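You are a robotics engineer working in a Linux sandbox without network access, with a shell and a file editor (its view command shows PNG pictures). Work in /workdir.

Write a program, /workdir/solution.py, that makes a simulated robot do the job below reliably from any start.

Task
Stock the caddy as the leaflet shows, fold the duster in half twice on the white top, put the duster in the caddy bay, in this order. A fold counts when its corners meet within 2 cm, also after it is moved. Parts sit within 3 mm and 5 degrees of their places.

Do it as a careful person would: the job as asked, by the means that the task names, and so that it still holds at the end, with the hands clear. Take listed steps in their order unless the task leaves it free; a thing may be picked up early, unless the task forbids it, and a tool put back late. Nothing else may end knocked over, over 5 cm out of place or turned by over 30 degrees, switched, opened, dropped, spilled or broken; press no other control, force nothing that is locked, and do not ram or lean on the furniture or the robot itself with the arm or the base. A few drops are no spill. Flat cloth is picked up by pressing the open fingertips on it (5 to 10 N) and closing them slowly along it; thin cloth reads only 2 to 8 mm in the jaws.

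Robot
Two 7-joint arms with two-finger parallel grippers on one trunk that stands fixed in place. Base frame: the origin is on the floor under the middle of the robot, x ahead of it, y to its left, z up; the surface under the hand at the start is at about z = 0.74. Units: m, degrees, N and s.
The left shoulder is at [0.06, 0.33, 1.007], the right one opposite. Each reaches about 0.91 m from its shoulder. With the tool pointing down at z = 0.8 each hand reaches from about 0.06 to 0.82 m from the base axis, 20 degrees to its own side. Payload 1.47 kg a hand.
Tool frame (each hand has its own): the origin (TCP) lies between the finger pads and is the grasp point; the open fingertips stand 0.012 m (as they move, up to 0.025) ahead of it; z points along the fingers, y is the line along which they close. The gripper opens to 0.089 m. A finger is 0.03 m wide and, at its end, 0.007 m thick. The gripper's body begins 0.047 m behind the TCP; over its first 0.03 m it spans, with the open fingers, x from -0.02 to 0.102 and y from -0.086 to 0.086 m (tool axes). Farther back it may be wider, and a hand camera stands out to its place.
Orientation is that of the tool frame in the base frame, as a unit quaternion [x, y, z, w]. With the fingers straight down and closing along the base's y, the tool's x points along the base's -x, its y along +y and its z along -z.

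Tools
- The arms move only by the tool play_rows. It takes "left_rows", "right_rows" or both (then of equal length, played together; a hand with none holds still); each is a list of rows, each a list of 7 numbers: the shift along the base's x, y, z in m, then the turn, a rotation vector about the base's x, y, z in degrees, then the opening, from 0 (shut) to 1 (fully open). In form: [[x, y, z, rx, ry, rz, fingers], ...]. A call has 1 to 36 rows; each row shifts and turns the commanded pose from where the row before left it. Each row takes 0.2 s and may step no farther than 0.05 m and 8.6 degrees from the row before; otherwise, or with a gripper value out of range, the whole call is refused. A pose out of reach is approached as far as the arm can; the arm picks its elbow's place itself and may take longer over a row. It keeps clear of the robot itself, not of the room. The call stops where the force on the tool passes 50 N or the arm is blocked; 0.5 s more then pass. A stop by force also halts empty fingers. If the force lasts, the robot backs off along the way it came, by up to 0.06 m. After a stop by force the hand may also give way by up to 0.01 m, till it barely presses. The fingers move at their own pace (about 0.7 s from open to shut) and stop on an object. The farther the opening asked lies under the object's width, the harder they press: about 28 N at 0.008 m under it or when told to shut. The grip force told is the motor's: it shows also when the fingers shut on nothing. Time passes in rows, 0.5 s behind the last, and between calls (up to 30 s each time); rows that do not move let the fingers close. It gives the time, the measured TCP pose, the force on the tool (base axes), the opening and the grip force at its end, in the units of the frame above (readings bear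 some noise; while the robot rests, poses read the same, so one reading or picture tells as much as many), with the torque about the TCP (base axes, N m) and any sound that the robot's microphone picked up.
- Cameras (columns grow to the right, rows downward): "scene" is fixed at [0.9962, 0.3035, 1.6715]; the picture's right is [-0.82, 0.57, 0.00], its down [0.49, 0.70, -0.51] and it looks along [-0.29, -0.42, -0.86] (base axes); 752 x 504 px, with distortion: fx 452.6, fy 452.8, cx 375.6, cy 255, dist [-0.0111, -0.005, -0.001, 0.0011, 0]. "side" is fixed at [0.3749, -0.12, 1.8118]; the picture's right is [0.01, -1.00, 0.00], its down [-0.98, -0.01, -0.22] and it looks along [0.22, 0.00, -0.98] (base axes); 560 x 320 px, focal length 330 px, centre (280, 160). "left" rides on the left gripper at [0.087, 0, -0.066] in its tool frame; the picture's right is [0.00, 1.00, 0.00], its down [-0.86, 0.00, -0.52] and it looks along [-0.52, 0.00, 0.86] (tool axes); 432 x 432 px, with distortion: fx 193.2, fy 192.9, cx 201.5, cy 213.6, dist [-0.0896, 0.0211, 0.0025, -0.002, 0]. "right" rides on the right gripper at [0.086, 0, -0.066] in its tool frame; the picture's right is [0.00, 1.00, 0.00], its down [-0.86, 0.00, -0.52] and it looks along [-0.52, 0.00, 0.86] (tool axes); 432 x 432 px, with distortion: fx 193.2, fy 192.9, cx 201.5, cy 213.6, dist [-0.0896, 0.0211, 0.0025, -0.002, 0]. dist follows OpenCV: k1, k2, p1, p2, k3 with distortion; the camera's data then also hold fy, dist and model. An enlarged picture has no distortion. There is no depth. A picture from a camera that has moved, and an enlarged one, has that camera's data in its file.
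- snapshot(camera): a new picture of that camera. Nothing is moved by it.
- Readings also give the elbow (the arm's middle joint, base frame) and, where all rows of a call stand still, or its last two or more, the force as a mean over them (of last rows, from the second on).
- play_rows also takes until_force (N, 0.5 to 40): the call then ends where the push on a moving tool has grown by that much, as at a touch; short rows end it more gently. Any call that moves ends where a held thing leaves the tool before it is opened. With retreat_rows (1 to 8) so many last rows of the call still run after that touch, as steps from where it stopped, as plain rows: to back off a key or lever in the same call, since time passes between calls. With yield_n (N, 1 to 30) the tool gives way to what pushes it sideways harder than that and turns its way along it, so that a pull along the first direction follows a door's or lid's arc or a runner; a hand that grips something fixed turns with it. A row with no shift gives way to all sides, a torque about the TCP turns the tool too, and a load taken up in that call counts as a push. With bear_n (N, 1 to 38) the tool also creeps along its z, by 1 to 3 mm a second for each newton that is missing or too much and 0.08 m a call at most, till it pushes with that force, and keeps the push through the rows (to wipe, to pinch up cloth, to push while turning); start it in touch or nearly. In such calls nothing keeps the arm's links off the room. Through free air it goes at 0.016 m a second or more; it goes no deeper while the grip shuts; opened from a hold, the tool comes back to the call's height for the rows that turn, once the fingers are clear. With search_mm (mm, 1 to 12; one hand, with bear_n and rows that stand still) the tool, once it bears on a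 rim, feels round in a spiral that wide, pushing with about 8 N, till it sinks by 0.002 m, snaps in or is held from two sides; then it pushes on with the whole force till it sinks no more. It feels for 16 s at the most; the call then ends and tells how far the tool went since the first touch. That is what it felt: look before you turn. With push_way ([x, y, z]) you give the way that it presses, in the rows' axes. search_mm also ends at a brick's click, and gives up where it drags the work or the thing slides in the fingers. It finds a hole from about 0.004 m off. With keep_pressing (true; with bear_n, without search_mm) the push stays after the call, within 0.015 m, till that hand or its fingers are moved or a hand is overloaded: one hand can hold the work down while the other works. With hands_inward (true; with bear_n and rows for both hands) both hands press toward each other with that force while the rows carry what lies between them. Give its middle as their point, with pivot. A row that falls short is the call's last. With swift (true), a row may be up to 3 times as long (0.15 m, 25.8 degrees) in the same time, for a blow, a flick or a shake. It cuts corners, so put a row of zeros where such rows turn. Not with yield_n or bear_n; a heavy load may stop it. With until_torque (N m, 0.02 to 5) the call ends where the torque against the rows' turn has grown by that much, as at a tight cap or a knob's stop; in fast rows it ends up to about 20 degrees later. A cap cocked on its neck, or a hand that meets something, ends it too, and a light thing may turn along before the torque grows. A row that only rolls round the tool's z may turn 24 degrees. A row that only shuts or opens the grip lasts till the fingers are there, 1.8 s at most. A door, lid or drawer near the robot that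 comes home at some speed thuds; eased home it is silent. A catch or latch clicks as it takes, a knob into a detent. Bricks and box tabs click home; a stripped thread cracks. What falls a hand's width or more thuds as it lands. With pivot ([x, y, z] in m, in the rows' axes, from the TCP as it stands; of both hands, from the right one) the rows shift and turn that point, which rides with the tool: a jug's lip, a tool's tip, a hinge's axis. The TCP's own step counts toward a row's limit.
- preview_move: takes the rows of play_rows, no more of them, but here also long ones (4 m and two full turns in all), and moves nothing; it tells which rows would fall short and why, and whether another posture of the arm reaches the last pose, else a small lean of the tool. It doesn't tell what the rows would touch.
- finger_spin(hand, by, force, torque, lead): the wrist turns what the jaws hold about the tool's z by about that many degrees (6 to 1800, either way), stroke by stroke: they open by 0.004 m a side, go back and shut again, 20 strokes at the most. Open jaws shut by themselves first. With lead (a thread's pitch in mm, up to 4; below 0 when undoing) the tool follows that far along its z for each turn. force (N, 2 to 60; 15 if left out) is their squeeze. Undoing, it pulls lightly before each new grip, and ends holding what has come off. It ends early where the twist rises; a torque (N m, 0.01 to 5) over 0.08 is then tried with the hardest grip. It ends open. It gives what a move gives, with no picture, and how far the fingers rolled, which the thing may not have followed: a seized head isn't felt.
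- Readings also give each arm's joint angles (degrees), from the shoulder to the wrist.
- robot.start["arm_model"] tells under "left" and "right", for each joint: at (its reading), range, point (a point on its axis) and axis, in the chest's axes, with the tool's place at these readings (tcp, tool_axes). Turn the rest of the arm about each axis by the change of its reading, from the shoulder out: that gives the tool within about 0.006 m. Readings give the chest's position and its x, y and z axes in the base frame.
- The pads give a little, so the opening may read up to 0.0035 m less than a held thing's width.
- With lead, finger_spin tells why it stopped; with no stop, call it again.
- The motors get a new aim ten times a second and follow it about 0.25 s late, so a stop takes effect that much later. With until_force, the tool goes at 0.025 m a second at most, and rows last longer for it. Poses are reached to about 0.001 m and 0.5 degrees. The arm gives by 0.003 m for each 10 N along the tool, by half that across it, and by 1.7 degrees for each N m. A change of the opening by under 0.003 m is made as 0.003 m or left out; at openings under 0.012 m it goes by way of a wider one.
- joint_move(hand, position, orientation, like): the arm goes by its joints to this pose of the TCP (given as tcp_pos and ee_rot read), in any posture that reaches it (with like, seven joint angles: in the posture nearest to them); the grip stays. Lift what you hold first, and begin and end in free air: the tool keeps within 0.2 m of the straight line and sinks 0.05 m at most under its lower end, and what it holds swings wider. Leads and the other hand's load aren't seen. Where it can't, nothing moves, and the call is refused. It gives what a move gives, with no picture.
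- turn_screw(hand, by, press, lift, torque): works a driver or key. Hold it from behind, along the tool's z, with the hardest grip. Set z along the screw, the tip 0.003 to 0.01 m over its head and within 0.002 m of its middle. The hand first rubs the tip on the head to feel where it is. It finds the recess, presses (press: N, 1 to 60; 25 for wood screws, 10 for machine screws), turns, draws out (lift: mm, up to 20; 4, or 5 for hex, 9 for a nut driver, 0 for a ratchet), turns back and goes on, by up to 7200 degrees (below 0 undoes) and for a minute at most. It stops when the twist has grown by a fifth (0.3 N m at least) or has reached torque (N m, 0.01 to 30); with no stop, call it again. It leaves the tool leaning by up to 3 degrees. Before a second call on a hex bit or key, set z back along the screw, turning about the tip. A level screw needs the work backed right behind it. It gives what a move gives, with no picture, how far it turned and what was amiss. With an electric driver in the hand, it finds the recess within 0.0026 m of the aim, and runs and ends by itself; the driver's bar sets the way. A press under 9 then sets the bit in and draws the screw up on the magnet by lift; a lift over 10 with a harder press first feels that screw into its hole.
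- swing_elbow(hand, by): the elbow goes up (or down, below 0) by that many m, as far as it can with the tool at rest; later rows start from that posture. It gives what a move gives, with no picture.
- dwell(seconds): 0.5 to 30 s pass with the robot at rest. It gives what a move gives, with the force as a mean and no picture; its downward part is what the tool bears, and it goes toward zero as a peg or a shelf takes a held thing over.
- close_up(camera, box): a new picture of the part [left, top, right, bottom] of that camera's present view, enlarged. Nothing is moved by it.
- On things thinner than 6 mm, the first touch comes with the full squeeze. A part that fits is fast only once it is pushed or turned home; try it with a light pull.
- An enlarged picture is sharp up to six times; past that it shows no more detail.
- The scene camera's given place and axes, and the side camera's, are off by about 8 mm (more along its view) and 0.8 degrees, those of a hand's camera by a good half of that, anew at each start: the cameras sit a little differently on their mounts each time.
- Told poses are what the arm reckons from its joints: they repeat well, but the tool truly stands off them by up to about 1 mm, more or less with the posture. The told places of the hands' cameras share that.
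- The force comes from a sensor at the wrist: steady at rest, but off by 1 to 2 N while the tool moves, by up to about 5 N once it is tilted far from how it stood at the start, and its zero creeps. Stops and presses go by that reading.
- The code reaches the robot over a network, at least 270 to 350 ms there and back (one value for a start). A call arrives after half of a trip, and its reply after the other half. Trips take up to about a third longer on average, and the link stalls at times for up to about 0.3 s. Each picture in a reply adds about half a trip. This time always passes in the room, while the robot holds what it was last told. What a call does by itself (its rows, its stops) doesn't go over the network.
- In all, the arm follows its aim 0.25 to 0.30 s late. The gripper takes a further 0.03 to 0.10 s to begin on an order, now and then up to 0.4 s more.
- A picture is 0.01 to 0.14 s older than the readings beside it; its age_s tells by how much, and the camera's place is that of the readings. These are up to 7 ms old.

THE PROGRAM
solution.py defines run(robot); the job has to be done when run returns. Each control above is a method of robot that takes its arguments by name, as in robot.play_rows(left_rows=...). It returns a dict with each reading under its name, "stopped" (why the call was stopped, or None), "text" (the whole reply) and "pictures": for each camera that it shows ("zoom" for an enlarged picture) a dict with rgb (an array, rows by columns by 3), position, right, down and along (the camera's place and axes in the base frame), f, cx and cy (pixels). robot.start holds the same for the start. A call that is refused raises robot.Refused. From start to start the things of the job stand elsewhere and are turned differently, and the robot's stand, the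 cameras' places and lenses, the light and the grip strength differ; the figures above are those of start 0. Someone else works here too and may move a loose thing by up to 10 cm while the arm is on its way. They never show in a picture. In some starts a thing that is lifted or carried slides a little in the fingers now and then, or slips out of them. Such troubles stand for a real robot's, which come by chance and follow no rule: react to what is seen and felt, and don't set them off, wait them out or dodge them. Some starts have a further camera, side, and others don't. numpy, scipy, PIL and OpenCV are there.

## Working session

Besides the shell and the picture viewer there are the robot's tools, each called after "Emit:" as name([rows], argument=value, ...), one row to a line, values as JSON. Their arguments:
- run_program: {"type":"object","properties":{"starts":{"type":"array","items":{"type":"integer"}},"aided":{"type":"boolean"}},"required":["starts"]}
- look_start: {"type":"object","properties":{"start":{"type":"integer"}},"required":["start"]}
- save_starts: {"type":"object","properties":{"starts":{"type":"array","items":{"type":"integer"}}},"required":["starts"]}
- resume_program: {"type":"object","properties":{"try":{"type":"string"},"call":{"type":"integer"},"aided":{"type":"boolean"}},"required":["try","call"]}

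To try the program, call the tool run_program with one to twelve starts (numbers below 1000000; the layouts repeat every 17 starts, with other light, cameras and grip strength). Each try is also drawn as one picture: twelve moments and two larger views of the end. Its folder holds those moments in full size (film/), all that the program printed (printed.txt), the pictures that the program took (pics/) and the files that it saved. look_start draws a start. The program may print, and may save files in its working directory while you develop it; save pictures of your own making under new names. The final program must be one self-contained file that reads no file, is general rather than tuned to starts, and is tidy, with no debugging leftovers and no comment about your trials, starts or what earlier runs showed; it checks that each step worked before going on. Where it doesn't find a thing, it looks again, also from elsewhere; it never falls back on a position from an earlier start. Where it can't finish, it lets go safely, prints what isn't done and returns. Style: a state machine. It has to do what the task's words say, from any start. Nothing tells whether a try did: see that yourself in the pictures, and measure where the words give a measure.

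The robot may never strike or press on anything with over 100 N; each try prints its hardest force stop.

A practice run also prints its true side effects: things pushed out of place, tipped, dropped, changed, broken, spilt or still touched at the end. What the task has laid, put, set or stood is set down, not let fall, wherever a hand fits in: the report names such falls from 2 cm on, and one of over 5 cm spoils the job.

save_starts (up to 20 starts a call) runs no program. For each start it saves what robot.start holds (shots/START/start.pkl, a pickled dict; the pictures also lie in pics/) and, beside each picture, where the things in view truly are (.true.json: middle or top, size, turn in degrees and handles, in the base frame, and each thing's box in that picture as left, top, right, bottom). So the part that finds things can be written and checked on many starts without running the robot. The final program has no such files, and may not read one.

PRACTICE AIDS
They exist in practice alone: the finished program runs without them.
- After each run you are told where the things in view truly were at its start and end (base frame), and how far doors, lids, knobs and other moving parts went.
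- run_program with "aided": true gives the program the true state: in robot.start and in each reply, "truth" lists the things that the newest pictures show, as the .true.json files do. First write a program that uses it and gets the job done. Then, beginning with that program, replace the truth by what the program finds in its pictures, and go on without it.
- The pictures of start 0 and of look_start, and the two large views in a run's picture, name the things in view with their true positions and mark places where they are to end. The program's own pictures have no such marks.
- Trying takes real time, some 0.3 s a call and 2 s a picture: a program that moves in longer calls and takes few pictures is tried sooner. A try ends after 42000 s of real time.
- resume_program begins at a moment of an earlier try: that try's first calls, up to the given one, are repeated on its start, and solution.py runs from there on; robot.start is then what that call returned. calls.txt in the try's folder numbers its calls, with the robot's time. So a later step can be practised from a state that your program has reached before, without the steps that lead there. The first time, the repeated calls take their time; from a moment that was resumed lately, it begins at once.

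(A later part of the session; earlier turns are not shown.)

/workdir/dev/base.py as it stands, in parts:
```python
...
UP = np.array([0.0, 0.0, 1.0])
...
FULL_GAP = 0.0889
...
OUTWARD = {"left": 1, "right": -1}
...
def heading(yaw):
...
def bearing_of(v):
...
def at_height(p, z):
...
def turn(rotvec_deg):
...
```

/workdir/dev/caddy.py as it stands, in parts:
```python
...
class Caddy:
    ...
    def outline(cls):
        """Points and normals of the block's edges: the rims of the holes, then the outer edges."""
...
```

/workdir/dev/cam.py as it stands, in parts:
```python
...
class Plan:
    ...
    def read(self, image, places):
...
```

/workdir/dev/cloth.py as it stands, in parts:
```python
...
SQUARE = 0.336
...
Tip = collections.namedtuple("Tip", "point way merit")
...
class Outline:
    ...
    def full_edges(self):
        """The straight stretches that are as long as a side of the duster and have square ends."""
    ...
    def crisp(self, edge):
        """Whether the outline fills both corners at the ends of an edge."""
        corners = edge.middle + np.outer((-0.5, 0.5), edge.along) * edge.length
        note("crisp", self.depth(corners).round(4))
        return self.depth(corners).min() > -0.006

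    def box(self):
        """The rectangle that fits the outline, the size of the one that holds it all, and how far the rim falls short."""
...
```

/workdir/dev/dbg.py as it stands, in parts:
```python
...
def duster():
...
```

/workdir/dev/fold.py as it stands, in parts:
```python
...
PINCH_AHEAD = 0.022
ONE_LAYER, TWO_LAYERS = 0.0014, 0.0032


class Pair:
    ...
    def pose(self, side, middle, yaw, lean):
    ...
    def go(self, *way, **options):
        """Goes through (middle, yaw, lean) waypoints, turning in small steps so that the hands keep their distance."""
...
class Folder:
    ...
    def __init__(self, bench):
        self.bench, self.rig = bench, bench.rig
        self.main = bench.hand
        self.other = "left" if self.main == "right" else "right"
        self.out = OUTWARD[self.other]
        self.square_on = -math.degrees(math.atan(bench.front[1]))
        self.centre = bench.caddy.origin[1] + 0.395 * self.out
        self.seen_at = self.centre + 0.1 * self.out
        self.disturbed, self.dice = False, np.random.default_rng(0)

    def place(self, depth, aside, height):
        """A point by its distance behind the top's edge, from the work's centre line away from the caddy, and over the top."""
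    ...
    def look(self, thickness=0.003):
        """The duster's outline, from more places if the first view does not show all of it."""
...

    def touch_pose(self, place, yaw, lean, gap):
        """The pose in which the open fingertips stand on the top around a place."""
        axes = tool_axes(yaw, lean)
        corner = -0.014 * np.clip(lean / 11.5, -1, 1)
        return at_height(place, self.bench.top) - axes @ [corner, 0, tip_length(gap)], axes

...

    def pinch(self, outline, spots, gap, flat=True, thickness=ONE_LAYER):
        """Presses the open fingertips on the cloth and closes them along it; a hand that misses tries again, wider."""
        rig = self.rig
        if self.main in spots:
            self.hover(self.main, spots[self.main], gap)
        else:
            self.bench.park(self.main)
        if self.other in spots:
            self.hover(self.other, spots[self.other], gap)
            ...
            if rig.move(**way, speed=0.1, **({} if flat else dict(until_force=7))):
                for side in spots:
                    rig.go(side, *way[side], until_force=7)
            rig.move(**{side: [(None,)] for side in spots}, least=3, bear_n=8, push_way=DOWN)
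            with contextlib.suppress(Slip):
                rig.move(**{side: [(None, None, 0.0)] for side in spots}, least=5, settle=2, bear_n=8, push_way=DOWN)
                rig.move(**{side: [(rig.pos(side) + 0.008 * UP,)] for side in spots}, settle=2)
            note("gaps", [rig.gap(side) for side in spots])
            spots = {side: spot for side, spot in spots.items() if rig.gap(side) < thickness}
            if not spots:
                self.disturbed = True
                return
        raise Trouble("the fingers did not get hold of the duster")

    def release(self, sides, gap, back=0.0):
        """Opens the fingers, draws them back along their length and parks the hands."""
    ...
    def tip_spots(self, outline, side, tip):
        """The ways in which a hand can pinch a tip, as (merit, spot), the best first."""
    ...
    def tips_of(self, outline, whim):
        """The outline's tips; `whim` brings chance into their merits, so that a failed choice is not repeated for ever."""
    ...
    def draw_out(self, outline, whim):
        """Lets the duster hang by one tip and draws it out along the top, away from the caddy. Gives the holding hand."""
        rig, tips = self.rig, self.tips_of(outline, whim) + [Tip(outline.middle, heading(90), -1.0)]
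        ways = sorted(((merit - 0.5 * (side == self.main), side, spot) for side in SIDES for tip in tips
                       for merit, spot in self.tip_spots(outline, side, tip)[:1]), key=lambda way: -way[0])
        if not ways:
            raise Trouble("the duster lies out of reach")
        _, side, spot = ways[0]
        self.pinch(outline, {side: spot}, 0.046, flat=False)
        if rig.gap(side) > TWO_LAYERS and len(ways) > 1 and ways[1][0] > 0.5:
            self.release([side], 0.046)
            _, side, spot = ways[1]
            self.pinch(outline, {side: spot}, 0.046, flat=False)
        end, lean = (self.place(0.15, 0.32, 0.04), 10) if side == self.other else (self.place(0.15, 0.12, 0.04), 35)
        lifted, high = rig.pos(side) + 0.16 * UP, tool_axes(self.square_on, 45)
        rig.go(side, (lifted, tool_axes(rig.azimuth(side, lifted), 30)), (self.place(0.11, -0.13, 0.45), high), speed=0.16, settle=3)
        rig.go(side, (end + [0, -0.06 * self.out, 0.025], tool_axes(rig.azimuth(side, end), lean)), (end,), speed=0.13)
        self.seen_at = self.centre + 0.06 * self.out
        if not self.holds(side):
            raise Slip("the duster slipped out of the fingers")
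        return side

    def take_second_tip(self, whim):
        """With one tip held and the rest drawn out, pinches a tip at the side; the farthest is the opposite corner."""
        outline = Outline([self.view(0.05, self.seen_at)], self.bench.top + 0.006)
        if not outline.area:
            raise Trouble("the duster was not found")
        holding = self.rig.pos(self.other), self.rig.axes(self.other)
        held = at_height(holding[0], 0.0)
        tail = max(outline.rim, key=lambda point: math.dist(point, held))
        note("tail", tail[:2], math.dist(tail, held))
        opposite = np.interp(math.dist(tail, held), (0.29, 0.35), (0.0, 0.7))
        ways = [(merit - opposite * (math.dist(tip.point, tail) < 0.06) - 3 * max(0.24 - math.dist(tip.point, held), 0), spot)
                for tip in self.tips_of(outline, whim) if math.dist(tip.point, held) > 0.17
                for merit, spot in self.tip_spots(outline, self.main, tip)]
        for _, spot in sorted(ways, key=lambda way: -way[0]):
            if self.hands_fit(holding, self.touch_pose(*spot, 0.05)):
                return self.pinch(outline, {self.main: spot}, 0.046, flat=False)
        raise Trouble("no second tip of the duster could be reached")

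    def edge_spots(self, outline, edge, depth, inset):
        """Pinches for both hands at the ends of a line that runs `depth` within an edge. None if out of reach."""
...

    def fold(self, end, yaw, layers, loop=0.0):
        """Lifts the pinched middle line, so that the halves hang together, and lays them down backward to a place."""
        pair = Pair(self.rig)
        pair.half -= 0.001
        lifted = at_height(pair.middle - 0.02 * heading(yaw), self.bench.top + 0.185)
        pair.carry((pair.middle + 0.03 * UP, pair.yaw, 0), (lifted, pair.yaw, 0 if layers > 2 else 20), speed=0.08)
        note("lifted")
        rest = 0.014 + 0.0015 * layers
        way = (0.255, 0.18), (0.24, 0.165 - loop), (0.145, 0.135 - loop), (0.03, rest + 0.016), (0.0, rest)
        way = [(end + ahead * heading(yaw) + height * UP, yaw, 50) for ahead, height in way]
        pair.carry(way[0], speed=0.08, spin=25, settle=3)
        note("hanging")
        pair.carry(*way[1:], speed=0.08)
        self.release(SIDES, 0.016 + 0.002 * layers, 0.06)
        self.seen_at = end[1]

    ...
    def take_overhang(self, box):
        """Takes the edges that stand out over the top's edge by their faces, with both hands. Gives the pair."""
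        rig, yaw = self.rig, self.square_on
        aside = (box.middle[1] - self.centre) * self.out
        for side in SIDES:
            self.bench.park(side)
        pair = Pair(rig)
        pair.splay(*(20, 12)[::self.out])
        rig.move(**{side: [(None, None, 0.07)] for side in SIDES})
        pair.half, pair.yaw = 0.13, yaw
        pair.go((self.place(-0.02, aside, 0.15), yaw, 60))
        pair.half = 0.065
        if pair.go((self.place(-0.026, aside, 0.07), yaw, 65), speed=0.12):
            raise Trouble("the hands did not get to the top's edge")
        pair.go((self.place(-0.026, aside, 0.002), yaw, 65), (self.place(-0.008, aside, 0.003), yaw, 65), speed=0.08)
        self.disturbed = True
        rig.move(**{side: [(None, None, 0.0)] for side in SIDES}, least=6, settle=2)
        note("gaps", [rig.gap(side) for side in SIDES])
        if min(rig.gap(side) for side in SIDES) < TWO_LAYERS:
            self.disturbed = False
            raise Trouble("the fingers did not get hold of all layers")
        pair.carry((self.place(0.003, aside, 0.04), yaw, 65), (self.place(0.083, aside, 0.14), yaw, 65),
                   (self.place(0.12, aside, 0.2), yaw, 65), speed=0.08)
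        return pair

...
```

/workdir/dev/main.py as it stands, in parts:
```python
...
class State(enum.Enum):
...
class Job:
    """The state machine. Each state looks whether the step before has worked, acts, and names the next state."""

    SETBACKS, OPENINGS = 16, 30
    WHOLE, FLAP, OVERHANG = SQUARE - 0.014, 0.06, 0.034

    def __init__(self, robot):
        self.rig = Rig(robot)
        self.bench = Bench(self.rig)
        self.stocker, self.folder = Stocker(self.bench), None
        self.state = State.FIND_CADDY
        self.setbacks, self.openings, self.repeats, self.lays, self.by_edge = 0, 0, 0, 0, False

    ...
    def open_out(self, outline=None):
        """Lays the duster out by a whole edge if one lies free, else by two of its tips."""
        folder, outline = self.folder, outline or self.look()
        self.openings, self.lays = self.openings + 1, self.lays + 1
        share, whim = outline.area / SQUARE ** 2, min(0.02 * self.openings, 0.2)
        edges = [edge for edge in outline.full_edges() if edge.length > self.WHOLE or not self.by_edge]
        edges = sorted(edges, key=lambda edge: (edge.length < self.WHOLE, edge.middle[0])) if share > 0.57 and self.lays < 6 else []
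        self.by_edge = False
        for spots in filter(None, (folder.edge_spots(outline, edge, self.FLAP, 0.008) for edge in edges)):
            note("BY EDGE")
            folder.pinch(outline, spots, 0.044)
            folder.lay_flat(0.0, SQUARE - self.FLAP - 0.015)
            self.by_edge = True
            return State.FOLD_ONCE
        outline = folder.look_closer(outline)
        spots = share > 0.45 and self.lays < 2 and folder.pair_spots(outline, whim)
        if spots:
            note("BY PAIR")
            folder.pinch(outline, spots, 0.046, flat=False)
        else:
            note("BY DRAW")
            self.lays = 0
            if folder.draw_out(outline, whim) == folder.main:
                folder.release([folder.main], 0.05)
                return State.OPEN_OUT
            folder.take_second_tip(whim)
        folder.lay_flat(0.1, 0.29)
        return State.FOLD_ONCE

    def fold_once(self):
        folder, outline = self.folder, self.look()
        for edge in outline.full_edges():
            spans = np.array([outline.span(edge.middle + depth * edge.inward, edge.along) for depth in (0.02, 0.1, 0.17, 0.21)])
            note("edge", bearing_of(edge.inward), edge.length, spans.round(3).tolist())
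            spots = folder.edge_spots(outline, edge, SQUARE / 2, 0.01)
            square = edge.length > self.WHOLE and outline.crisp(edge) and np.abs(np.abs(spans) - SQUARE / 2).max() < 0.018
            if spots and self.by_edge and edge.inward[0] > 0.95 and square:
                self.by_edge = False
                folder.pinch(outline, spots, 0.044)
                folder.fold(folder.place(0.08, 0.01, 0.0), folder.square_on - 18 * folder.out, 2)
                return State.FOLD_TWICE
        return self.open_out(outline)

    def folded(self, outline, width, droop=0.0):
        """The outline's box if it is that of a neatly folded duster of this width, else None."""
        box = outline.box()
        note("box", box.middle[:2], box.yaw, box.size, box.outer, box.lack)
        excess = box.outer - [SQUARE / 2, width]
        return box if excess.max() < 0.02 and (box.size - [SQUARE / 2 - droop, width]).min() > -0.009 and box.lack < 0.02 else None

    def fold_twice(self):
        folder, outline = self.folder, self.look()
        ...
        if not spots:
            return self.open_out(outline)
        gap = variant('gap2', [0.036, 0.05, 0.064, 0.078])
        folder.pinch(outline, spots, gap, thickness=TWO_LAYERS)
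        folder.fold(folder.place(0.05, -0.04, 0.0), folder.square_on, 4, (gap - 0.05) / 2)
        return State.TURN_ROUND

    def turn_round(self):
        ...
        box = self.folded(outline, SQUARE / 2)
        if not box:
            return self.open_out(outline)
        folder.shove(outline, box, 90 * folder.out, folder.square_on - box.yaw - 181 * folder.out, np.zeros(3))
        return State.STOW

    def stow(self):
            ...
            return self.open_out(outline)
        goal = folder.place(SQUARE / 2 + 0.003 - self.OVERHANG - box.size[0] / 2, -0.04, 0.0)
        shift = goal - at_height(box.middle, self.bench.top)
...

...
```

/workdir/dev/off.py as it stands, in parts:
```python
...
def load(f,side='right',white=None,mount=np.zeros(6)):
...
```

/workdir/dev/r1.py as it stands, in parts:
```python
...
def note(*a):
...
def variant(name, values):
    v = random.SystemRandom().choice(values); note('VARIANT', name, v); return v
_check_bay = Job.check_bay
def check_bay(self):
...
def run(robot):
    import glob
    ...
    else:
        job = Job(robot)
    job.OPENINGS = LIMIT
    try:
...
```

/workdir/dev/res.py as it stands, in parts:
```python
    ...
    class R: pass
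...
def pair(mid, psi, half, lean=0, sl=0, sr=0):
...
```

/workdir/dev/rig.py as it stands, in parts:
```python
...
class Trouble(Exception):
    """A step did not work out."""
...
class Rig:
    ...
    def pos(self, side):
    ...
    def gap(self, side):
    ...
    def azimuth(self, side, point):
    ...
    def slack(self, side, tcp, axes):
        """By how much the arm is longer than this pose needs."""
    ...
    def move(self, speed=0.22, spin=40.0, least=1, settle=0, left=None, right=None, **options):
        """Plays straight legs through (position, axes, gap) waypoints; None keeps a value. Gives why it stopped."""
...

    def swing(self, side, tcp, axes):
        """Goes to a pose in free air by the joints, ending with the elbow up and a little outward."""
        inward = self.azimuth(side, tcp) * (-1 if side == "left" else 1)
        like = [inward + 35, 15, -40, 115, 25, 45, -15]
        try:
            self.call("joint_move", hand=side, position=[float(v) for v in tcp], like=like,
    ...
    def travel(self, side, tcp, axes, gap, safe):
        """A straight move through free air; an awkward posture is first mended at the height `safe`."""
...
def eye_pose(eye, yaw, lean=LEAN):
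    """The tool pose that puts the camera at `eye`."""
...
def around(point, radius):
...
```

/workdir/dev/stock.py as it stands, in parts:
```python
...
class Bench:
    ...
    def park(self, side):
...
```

```bash
cd /workdir/dev; python3 - <<'E'
import re
f=open('fold.py').read()
f=f.replace('def pinch(self, outline, spots, gap, flat=True, thickness=ONE_LAYER):','def pinch(self, outline, spots, gap, flat=True):').replace('if rig.gap(side) < thickness}','if rig.gap(side) < ONE_LAYER}')
f=f.replace('def fold(self, end, yaw, layers, loop=0.0):','def fold(self, end, yaw, layers):').replace('(0.24, 0.165 - loop), (0.145, 0.135 - loop)','(0.24, 0.165), (0.145, 0.135)')
# short tail
f=f.replace('''        """With one tip held and the rest drawn out, pinches a tip at the side; the farthest is the opposite corner."""''','''        """With one tip held and the rest drawn out, pinches a tip at the side. Tells whether that was worth doing.

        Held by a free corner, the duster reaches nearly as far as its diagonal, to the opposite corner."""''')
f=f.replace('''        opposite = np.interp(math.dist(tail, held), (0.29, 0.35), (0.0, 0.7))
        ways = [(merit - opposite * (math.dist(tip.point, tail) < 0.06)''','''        if math.dist(tail, held) < SQUARE - 0.008 and not anyway:
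            self.spurned = held
            return False
        opposite = np.interp(math.dist(tail, held), (0.29, 0.35), (0.0, 0.7))
        ways = [(merit - opposite * (math.dist(tip.point, tail) < 0.06)''')
f=f.replace('def take_second_tip(self, whim):','def take_second_tip(self, whim, anyway):')
f=f.replace('''                return self.pinch(outline, {self.main: spot}, 0.046, flat=False)
''','''                self.pinch(outline, {self.main: spot}, 0.046, flat=False)
                return True
''')
f=f.replace('''        rig, tips = self.rig, self.tips_of(outline, whim) + [Tip(outline.middle, heading(90), -1.0)]
        ways = sorted(((merit - 0.5 * (side == self.main), side, spot) for side in SIDES for tip in tips
                       for merit, spot in self.tip_spots(outline, side, tip)[:1]), key=lambda way: -way[0])
''','''        rig, tips = self.rig, self.tips_of(outline, whim) + [Tip(outline.middle, heading(90), -1.0)]
        ways = sorted(((merit - 0.5 * (side == self.main) - 0.4 * (math.dist(tip.point, self.spurned) < 0.08), side, spot)
                       for side in SIDES for tip in tips for merit, spot in self.tip_spots(outline, side, tip)[:1]),
                      key=lambda way: -way[0])
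        self.spurned = np.zeros(3)
''')
f=f.replace("self.disturbed, self.dice = False, np.random.default_rng(0)","self.disturbed, self.spurned, self.dice = False, np.zeros(3), np.random.default_rng(0)")
f=f.replace('''    def touch_pose(self''','''    def corner_view(self, corner, yaw, steepest=38):
        """A close view of a corner from beyond it, where the edges of its layers face the camera."""
        corner = at_height(corner, self.bench.top)
        side, idle = (self.other, self.main)[::1 if (corner[1] - self.centre) * self.out > -0.03 else -1]
        poses = [eye_pose(corner + 0.2 * turn(angle * heading(yaw + 90)) @ UP, yaw, 26 - angle) for angle in range(steepest, -30, -4)]
        self.bench.park(idle)
        self.bench.travel(*next((pose for pose in poses if self.rig.slack(side, *pose) > 0.005), poses[-1]), FULL_GAP, side)
        return self.rig.look(side, around(corner - 0.015 * heading(yaw), 0.06))

    def touch_pose(self''')
f=f.replace('''        pair.half, pair.yaw = 0.13, yaw
        pair.go((self.place(-0.02, aside, 0.15), yaw, 60))
        pair.half = 0.065
''','''        pair.half = 0.13
        for side in SIDES:
            rig.swing(side, *pair.pose(side, self.place(-0.02, aside, 0.15), yaw, 60), LOW_POSTURE)
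        pair.half, pair.yaw = 0.065, yaw
''')
f=f.replace('''        if pair.go((self.place(-0.026, aside, 0.07), yaw, 65), speed=0.12):
            raise Trouble("the hands did not get to the top's edge")
        pair.go((self.place(-0.026, aside, 0.002), yaw, 65), (self.place(-0.008, aside, 0.003), yaw, 65), speed=0.08)
        self.disturbed = True
''','''        for depth, height in ((-0.026, 0.07), (-0.026, -0.005), (-0.008, -0.003)):
            if pair.go((self.place(depth, aside, height), yaw, 65), speed=0.1):
                raise Trouble("the hands did not get to the top's edge")
        self.disturbed = True
        rig.move(**{side: [(rig.pos(side) + 0.006 * UP, None, 0.045)] for side in SIDES}, least=3)
''')
f=f.replace('ONE_LAYER, TWO_LAYERS = 0.0014, 0.0032\n','ONE_LAYER, TWO_LAYERS = 0.0014, 0.0032\nLOW_POSTURE = [70, 15, -35, 165, 12, -57, 108]\n')
open('fold.py','w').write(f)
r=open('rig.py').read()
r=r.replace('''    def swing(self, side, tcp, axes):
        """Goes to a pose in free air by the joints, ending with the elbow up and a little outward."""
        inward = self.azimuth(side, tcp) * (-1 if side == "left" else 1)
        like = [inward + 35, 15, -40, 115, 25, 45, -15]
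''','''    def swing(self, side, tcp, axes, like=None):
        """Goes to a pose in free air by the joints; unless told how, it ends with the elbow up and a little outward."""
        like = like or [35 - OUTWARD[side] * self.azimuth(side, tcp), 15, -40, 115, 25, 45, -15]
''')
open('rig.py','w').write(r)
c=open('cloth.py').read()
c=c.replace('> -0.006\n','> -0.009\n'); open('cloth.py','w').write(c)
m=open('main.py').read()
m=m.replace('SQUARE - 0.014, 0.06, 0.034','SQUARE - 0.014, 0.048, 0.034')
m=m.replace('if edge.length > self.WHOLE or not self.by_edge]','if (edge.length > self.WHOLE and edge.inward[0] > 0) or not self.by_edge]')
m=m.replace('for spots in filter(None, (folder.edge_spots(outline, edge, self.FLAP, 0.008) for edge in edges)):\n            note("BY EDGE")','inset = random.SystemRandom().choice([0.012, 0.016, 0.02])\n        for spots in filter(None, (folder.edge_spots(outline, edge, self.FLAP, inset) for edge in edges)):\n            note("BY EDGE")\n            note("VARIANT", "inset", inset)')
m=m.replace('''            self.lays = 0
            if folder.draw_out(outline, whim) == folder.main:
                folder.release([folder.main], 0.05)
                return State.OPEN_OUT
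            folder.take_second_tip(whim)
''','''            self.lays = 0
            side = folder.draw_out(outline, whim)
            if side == folder.main or not folder.take_second_tip(whim, self.repeats % 4 == 3):
                folder.release([side], 0.05)
                return State.OPEN_OUT
''')
m=m.replace('folder.edge_spots(outline, edge, SQUARE / 2, 0.01)','folder.edge_spots(outline, edge, SQUARE / 2, inset)').replace('''        folder, outline = self.folder, self.look()
        for edge in outline.full_edges():
''','''        folder, outline = self.folder, self.look()
        inset = random.SystemRandom().choice([0.011, 0.016])
        for edge in outline.full_edges():
''').replace('''                self.by_edge = False
                folder.pinch(outline, spots, 0.044)
''','''                self.by_edge = False
                note("VARIANT", "f1", inset)
                folder.pinch(outline, spots, 0.044)
''')
m=m.replace('''        gap = variant('gap2', [0.036, 0.05, 0.064, 0.078])
        folder.pinch(outline, spots, gap, thickness=TWO_LAYERS)
        folder.fold(folder.place(0.05, -0.04, 0.0), folder.square_on, 4, (gap - 0.05) / 2)
''','''        if not self.corners_meet(box, (1, 1), (1, -1)):
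            return self.open_out(outline)
        folder.pinch(outline, spots, variant('gap2', [0.044, 0.05]))
        folder.fold(folder.place(0.05, -0.04, 0.0), folder.square_on, 4)
''')
m=m.replace('''        if not box:
            return self.open_out(outline)
        folder.shove''','''        if not box or not self.corners_meet(box, (1, -1)):
            return self.open_out(outline)
        folder.shove''')
m=m.replace('''        goal = folder.place(''','''        if not self.repeats and not self.corners_meet(box, (-1, 1)):
            return self.open_out(outline)
        goal = folder.place(''')
open('main.py','w').write(m)
r=open('r1.py').read()
r=r.replace("_check_bay = Job.check_bay","""def corners_meet(self, box, *corners):
    f = self.folder
    for ahead, aside in corners:
        a, b = ahead * heading(box.yaw), aside * f.out * heading(box.yaw + 90)
        corner = box.middle + a * box.size[0] / 2 + b * box.size[1] / 2
        for way, steep in ((a + b, 38), (b, 38), (a + b, 6)):
            try:
                f.corner_view(corner, bearing_of(way), steep)
                note('CORNER', self.state.name, corner[:2].round(4).tolist(), round(bearing_of(a + b), 1), round(bearing_of(way)), steep)
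            except Trouble as t:
                note('cornerfail', t)
    f.bench.park(f.other)
    c = np.array(duster()['own_corners']); D = sorted(1e3 * math.dist(p, q) for p, q in itertools.combinations(c, 2))
    return (D[1] if len(corners) == 2 else D[-1]) < 32
Job.corners_meet = corners_meet
_check_bay = Job.check_bay""")
open('r1.py','w').write(r)
E
grep -n "def look_closer" -A6 fold.py; grep -n "BLOCK\|WALL\|PIN_ROW\|FLOOR" caddy.py | head; grep -n "Kind(" -B1 -A2 parts.py | head -30; ./go 7 220 FOLD_ONCE 2; cat res.py | sed -n 1,25p
```

```text
105:    def look_closer(self, outline):
106-        """Adds a view from above the duster's far side, which trims off what only seems to be covered by raised folds."""
107-        view = self.view(min(self.bench.inland(outline.rim).max() - 0.04, 0.26), self.seen_from())
108-        closer = Outline(outline.views + [view], outline.level)
109-        return closer if closer.area else outline
110-
111-    def corner_view(self, corner, yaw, steepest=38):
38:    BLOCK, WALL, FLOOR = 0.028, 0.036, 0.006
41:    PITCH, HOLE, PIN_ROW = 0.048, 0.014, -0.058
69:        wall = self.WALL - self.BLOCK
74:                for a, b, c, d, z in boxes] + [solid(self.world([self.PIN_ROW, k * self.PITCH, 0]), self.origin[2] + 0.03, 0.005)
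92:    wood, seen = plan.mean(views, top + Caddy.BLOCK, lambda view: np.clip((view.warm - 0.11) / 0.05, -1, 1))
93:    light, _ = plan.mean(views, top + Caddy.BLOCK, lambda view: view.light)
108:            best = (score[cell], Caddy(at_height(plan.place(cell), top + Caddy.BLOCK) + model.origin, yaw))
5-Kind = collections.namedtuple("Kind", "name radius height grip_depth pin seats")
6:CAPACITOR = Kind("capacitor", 0.0133, 0.052, 0.021, -0.022, (2, 1, 0, -1, -2))
7:BEARING = Kind("bearing", 0.016, 0.010, 0.009, 0.018, (2, 1, 0))
8:BOBBIN = Kind("bobbin", 0.0153, 0.026, 0.022, 0.030, (-1, -2))
9-KINDS = (CAPACITOR, BEARING, BOBBIN)
10-SEAL = (0.0090, 0.0133)
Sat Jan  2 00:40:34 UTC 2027

def resumed(robot, start=3):
    class R: pass
    R.start = pickle.load(open(f'/workdir/shots/{start}/start.pkl', 'rb'))
    rig = Rig(R); rig.robot = robot; rig.state.update(robot.start)
    for s in SIDES: rig.asked[s] = rig.gap(s) if rig.gap(s) > 0.015 else 0.0
    b = Bench(rig)
    d = glob.glob(f'/workdir/runs/041_start{start}')[0]
    m = [x for x in (pickle.load(open(f, 'rb')) for f in sorted(glob.glob(d + '/c/m*.pkl'))[-6:]) if x['side'] == 'right'][-1]
    rig.mount['right'], rig.white['right'] = m['mount'], m['white']
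    b.caddy = Caddy([0.857, -0.375, 0.768], 0.0); b.front = (0.5, 0.0)
    b.seated = {(k, i) for k in KINDS for i in k.seats}
    DBG['cloth'] = True; DBG['truth'] = robot.start.get('truth'); DBG['call'] = DBG.get('first', 188)
    return rig, b
import glob
def own():
    return np.array(duster()['own_corners'])
def pinch(rig, side, xy, yaw, lean=0, gap=0.05, top=0.74):
    ax = tool_axes(yaw, lean)
    rig.travel(side, at_height(xy, top + 0.10), ax, gap, 0.93)
    rig.go(side, (at_height(xy, top + 0.04),))
    rig.go(side, (at_height(xy, top + 0.005),), until_force=4)
    rig.go(side, (None, None, 0.0), least=8, bear_n=6)
def side_look(rig, side, target, yaw, dist=0.4, lean=110):
    rig.travel(side, *aim_pose(np.array(target), dist, yaw, lean), None, 0.95)
```

```bash
cd /workdir/dev; python3 - <<'E'
r=open('res.py').read()
r=r.replace("R.start = pickle.load(open(f'/workdir/shots/{start}/start.pkl', 'rb'))","old = isinstance(start, int)\n    R.start = pickle.load(open(f'/workdir/shots/{start}/start.pkl' if old else f'/workdir/runs/{start}/start.pkl', 'rb'))")
r=r.replace("d = glob.glob(f'/workdir/runs/041_start{start}')[0]","d = f'/workdir/runs/041_start{start}' if old else f'/workdir/runs/{start}'")
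open('res.py','w').write(r)
r=open('r1.py').read()
r=r.replace("        job = Job(robot)\n","        pickle.dump(dict(robot.start), open('start.pkl', 'wb'))\n        job = Job(robot)\n")
open('r1.py','w').write(r)
E
./go 7 220 FOLD_ONCE 3
```

```text
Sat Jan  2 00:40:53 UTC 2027
```

Emit:
resume_program(try="041_start7", call=220, aided=true)

```text
start 7: the program ran to its end; ended at 741 s after 131 calls; force stops 0; side effects: none; picture: runs/044_start7/film.png
truly, at the start (base frame, m): spare capacitor middle [0.561, -0.218, 0.766], turned -85.0 degrees; spare capacitor middle [0.648, -0.207, 0.766], turned -61.0 degrees; spare capacitor middle [0.597, -0.07, 0.766], turned -101.0 degrees; spare capacitor middle [0.749, -0.069, 0.766], turned -81.0 degrees; spare capacitor middle [0.76, -0.175, 0.766], turned -119.0 degrees; spare bearing middle [0.576, -0.139, 0.745], turned -58.0 degrees; spare bearing middle [0.647, -0.137, 0.745], turned -109.0 degrees; spare bearing middle [0.698, -0.052, 0.745], turned -93.0 degrees; rubber bobbin middle [0.573, -0.012, 0.753], turned -65.0 degrees; rubber bobbin middle [0.705, -0.163, 0.753], turned -113.0 degrees; duster middle [0.671, 0.211, 0.761], its own corners [[0.72, 0.25, 0.741], [0.786, 0.159, 0.742], [0.646, 0.246, 0.792], [0.588, 0.315, 0.744]], 22% lying open; white top top [0.845, -0.065, 0.74], turned -90.0 degrees; caddy bay top [0.649, -0.375, 0.746], turned -90.0 degrees
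truly, at the end (base frame, m): spare capacitor middle [0.859, -0.471, 0.772], turned -87.0 degrees; spare capacitor middle [0.859, -0.325, 0.772], turned -68.0 degrees; spare capacitor middle [0.859, -0.421, 0.772], turned -111.0 degrees; spare capacitor middle [0.858, -0.277, 0.772], turned -92.0 degrees; spare capacitor middle [0.859, -0.373, 0.772], turned -127.0 degrees; spare bearing middle [0.8, -0.277, 0.773], turned -71.0 degrees; spare bearing middle [0.8, -0.325, 0.773], turned -116.0 degrees; spare bearing middle [0.801, -0.373, 0.773], turned -105.0 degrees; rubber bobbin middle [0.801, -0.422, 0.781], turned -74.0 degrees; rubber bobbin middle [0.801, -0.47, 0.781], turned -122.0 degrees; duster middle [0.647, -0.365, 0.751], its own corners [[0.571, -0.292, 0.747], [0.579, -0.291, 0.747], [0.572, -0.29, 0.75], [0.571, -0.292, 0.749]], 25% lying open; white top top [0.845, -0.065, 0.74], turned -90.0 degrees; caddy bay top [0.652, -0.375, 0.746], turned -90.0 degrees; wooden caddy middle [0.712, -0.375, 0.769], turned -90.0 degrees
in bay 738.3
Done: the caddy is stocked and the duster lies folded in its bay.
```

```bash
cd /workdir/dev; sed 's/F\[[^]]*\]//g' ../runs/044_start7/log.txt | grep -v "pic " | awk '/STATE FOLD_TWICE/,0' | cut -c1-200 | grep -E "#|joint|out of|stopp|^3[23]" | head -90; grep -E "gaps|VARI|outline" ../runs/044_start7/log.txt | head -8;  grep -B1 CORNER ../runs/044_start7/log.txt | grep pic | awk '{printf "%s ",$1}'; cat show
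```

```text
  # STATE FOLD_TWICE 514.8
  # outline 0.49 True [0.646  0.0109] TRUE [4, 4, 332, 335, 336, 338]
  # box [0.6459 0.0108] -17.682 [0.1655 0.3321] [0.1727 0.339 ] 0.0057
262 joint t522.3/670 |r[ 0.4589 -0.3296  1.0807]  g88.9/0 J[2, -38, -2, 143, -2, 45, 2]  
  # CORNER FOLD_TWICE [0.7752, 0.1439] 27.3 27 38
265 play_ t528.6/675 |l[0.7524 0.088  0.8264]  g88.5/0 J[33, 80, -15, 21, -22, 82, 89]  ['left hand out of reach, approached as far as the arm can: row 6 (row 6: the arm is stretched; short by 0.01 m 
266 play_ t530.8/676 |l[0.7511 0.0883 0.8578]  g88.5/0 J[34, 76, -17, 23, -20, 83, 87]  ['left hand out of reach, approached as far as the arm can: row 2 (row 2: the arm is stretched; short by 0.035 m
REFUSED joint_move it found no way there; nothing moved
268 play_ t532.2/677 |l[0.7493 0.0878 0.8614]  g88.5/0 J[34, 76, -18, 23, -20, 84, 88]  ['left hand out of reach, approached as far as the arm can: row 1 (row 1: the arm is stretched; short by 0.023 m
269 play_ t533.3/677 |l[0.7479 0.0874 0.8588]  g88.5/0 J[34, 76, -18, 23, -20, 84, 88]  ['left hand out of reach, approached as far as the arm can: row 1 (row 1: the arm is stretched; short by 0.017 m
  # cornerfail a pose was not reached
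  # CORNER FOLD_TWICE [0.7752, 0.1439] 27.3 27 6
272 joint t538.6/681 |l[0.4603 0.3306 1.0796]  g88.5/0 J[7, -38, -5, 143, -6, 45, 5]  
  # CORNER FOLD_TWICE [0.6743, -0.1725] -62.7 -63 38
  # CORNER FOLD_TWICE [0.6743, -0.1725] -62.7 -108 38
  # CORNER FOLD_TWICE [0.6743, -0.1725] -62.7 -63 6
  # VARIANT gap2 0.05
  # pinch left [0.5813 0.0314] 162.318 -25 0.9707
  # pinch right [ 0.7057 -0.0082] -17.682 4 1.0
  # gaps [0.0042, 0.0046]
  # lifted TRUE [5, 11, 13, 29, 31, 42] [[0.712, -0.005, 0.771], [0.699, -0.031, 0.775], [0.716, 0.007, 0.773], [0.715, -0.004, 0.775]]
  # hanging TRUE [11, 18, 20, 29, 36, 47] [[0.81, -0.097, 0.765], [0.792, -0.089, 0.766], [0.835, -0.103, 0.778], [0.826, -0.099, 0.774]]
296 joint t597.1/830 |l[0.4604 0.3304 1.0793]  g24.3/0 J[7, -38, -5, 143, -6, 45, 4]  
297 joint t601.0/832 |r[ 0.4587 -0.3304  1.0808]  g23.6/0 J[7, -38, -6, 143, -6, 45, 4]  
  # STATE TURN_ROUND 601.0
  # outline 0.24 True [ 0.6158 -0.0191] TRUE [4, 5, 5, 8, 9, 9]
  # box [ 0.6152 -0.0189] -1.6878 [0.167  0.1649] [0.1716 0.1689] 0.0055
  # CORNER TURN_ROUND [0.6962, -0.1038] -46.7 -47 38
  # CORNER TURN_ROUND [0.6962, -0.1038] -46.7 -92 38
  # CORNER TURN_ROUND [0.6962, -0.1038] -46.7 -47 6
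  # STATE STOW 633.0
  # outline 0.25 True [ 0.6169 -0.0171] TRUE [5, 5, 6, 8, 9, 11]
  # box [ 0.6172 -0.0172] 1.1008 [0.1679 0.1667] [0.1705 0.1706] 0.0047
315 joint t640.4/890 |r[ 0.4588 -0.3299  1.0812]  g88.9/0 J[7, -38, -5, 143, -6, 45, 5]  
  # CORNER STOW [0.5317, 0.0646] 136.1 136 38
  # CORNER STOW [0.5317, 0.0646] 136.1 91 38
320 play_ t650.3/897 |l[0.559  0.0383 0.848 ]  g88.9/0 J[22, 46, 17, 69, -15, 87, 175]  
  # CORNER STOW [0.5317, 0.0646] 136.1 136 6
322 joint t655.2/900 |l[0.4608 0.3306 1.0795]  g88.9/0 J[6, -38, -6, 143, -6, 45, 4]  
323 play_ t658.1/901 |r[ 0.6177 -0.018   0.8355]  g80.2/0 J[21, 41, 12, 81, -9, 59, 33]  
325 play_ t660.3/903 |r[ 0.6173 -0.0179  0.767 ]  g80.2/0 J[21, 47, 11, 83, -10, 51, 34]  
326 play_ t661.8/905 |r[ 0.6176 -0.0177  0.7602]  g80.2/0 J[21, 48, 10, 83, -10, 50, 34]  
327 play_ t664.3/913 |r[ 0.5515 -0.0213  0.7593]  g80.9/2 J[23, 38, 11, 101, -10, 42, 39]  
328 play_ t665.8/918 |r[ 0.5484 -0.021   0.8447]  g88.5/0 J[22, 29, 12, 99, -8, 53, 37]  
  # STATE STOW 665.8
329 play_ t666.9/919 |r[ 0.5493 -0.0211  0.8509]  g88.9/0 J[22, 29, 12, 99, -7, 54, 37]  
330 play_ t669.4/920 |r[ 0.5058 -0.0179  0.9783]  g88.9/0 J[30, 0, 10, 123, -32, 37, 62]  
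  # outline 0.24 True [ 0.5545 -0.0202] TRUE [6, 7, 8, 10, 12, 12]
  # box [ 0.555  -0.0204] -0.525 [0.1625 0.1666] [0.166 0.172] 0.0052
332 joint t673.1/923 |r[ 0.4597 -0.3291  1.0806]  g88.9/0 J[7, -38, -5, 143, -6, 45, 5]  
333 play_ t675.2/924 |l[0.4609 0.3304 1.0795]  g69.5/0 J[6, -38, -5, 143, -6, 45, 4] |r[ 0.459  -0.33    1.0804]  g69.5/0 J[7, -38, -6, 143, -6, 45, 4]  
334 joint t678.3/926 |l[0.4589 0.1176 0.9   ]  g69.5/0 J[64, 11, -30, 167, 9, -57, 107]  
335 joint t681.4/927 |r[ 0.4566 -0.1552  0.901 ]  g69.5/0 J[76, 9, -40, 169, 20, -55, 101]  
336 play_ t683.4/929 |l[0.4512 0.0523 0.8187]  g69.5/0 J[69, 42, -21, 153, 23, -73, 119] |r[ 0.4513 -0.0896  0.8185]  g69.5/0 J[78, 43, -27, 156, 31, -67, 121]  
337 play_ t685.3/930 |l[0.4518 0.0523 0.7437]  g69.5/0 J[64, 58, -15, 144, 25, -79, 121] |r[ 0.4504 -0.0904  0.7446]  g69.5/0 J[75, 60, -22, 148, 33, -73, 129]  
338 play_ t686.4/930 |l[0.4699 0.0524 0.7464]  g69.9/0 J[62, 58, -16, 142, 23, -77, 121] |r[ 0.4697 -0.0893  0.7463]  g69.5/0 J[73, 59, -24, 146, 31, -70, 128]  
339 play_ t687.9/933 |l[0.4696 0.0517 0.7519]  g45.2/0 J[62, 57, -16, 143, 23, -77, 120] |r[ 0.4696 -0.0896  0.7521]  g45.2/0 J[73, 58, -24, 147, 30, -70, 128]  
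  # gaps [0.0068, 0.0046]
  # over bay TRUE [4, 5, 8, 10, 10, 13] [[0.696, -0.284, 0.944], [0.704, -0.288, 0.94], [0.7, -0.277, 0.945], [0.698, -0.281, 0.944]]
347 joint t733.0/1133 |l[0.4601 0.331  1.0792]  g21.7/0 J[7, -38, -6, 143, -6, 45, 4]  
348 joint t736.2/1135 |r[ 0.4583 -0.3298  1.0806]  g22.0/0 J[6, -39, -5, 143, -6, 45, 4]  
  # STATE CHECK_BAY 736.2
  # outline 0.24 True [ 0.6512 -0.3686] TRUE [2, 2, 4, 8, 8, 8]
  # box [ 0.6519 -0.3669] 4.8419 [0.1598 0.1697] [0.1707 0.1752] 0.0083
  # SUCCESS
351 joint t740.7/1138 |r[ 0.4587 -0.3301  1.0807]  g88.9/0 J[6, -39, -5, 143, -5, 45, 4]  
  # outline 0.65 True [0.7181 0.0531] TRUE [130, 224, 318, 322, 335, 413]
  # VARIANT inset 0.012
  # gaps [0.0023, 0.0023]
  # outline 0.79 True [0.661  0.0103] TRUE [201, 203, 327, 333, 382, 392]
  # VARIANT f1 0.011
  # gaps [0.0023, 0.0023]
  # outline 0.49 True [0.646  0.0109] TRUE [4, 4, 332, 335, 336, 338]
  # VARIANT gap2 0.05
264 271 274 276 278 301 303 305 317 319 321 #!/usr/bin/env python3
import sys,glob
sys.path.insert(0,'/workdir/dev')
from mont import mont
# show cols height run:n,n,a-b ...
fs=[];names=[]
for a in sys.argv[3:]:
    run,ns=a.split(':'); d=glob.glob(f'/workdir/runs/{run}')+glob.glob(f'/workdir/runs/{run}*'); d=d[0]
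    for n in ns.split(','):
        for k in (range(int(n.split('-')[0]),int(n.split('-')[1])+1) if '-' in n else [int(n)]):
            for f in glob.glob(f'{d}/c/{k:03d}.png')[:1]: fs.append(f); names.append(f"{run.split('start')[-1]}:{k}")
mont(fs,int(sys.argv[1]),int(sys.argv[2]),names=names)
```

```bash
cd /workdir/dev; ./show 6 260 044_start7:264,271,274,276,278,301,303,305,317,319,321; cat mont.py | tail -3
```

```text
    import glob,os
    fs=[f for n in sys.argv[4:] for f in sorted(glob.glob(f'{d}/{n}.png'))]
    mont(fs,cols,h,names=[os.path.basename(f)[:-4] for f in fs])
```

View /workdir/v/a.png

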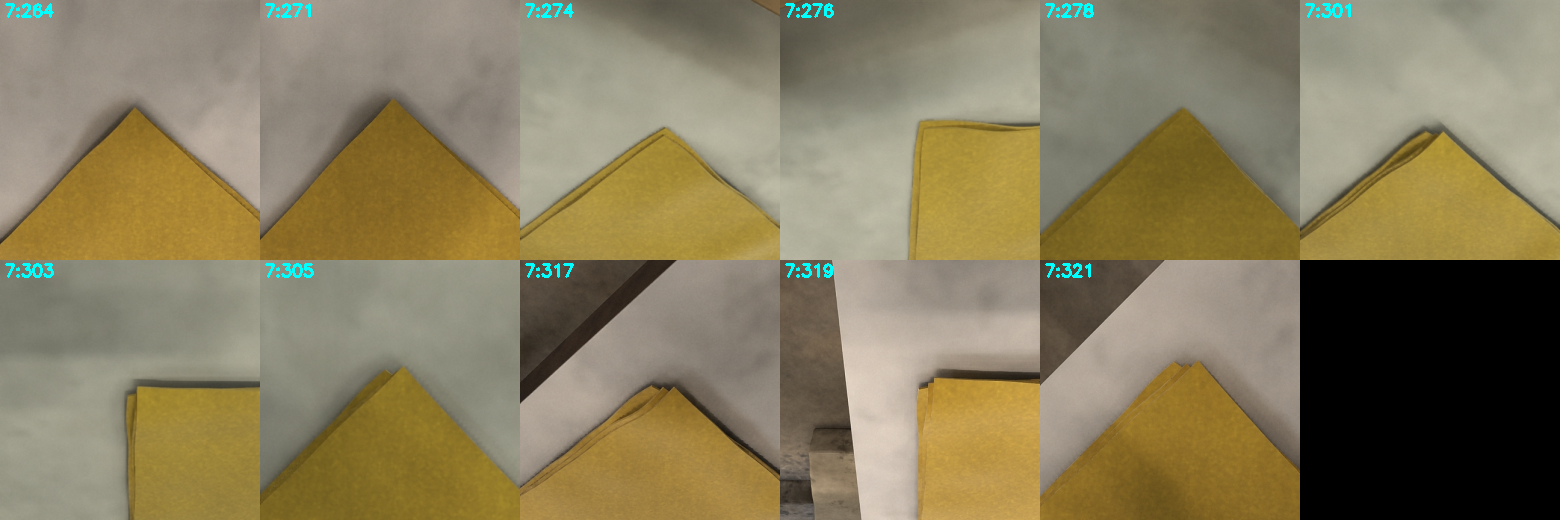

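```bash
cd /workdir/dev; sed -i 's/for way, steep in ((a + b, 38), (b, 38), (a + b, 6)):/for way, steep in ((a + b, 38), (a + b, 6))[:1 if corner[0] > 0.74 else 2]:/' r1.py; ./go 7 220 FOLD_ONCE 20 1
```

```text
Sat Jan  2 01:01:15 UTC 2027
```

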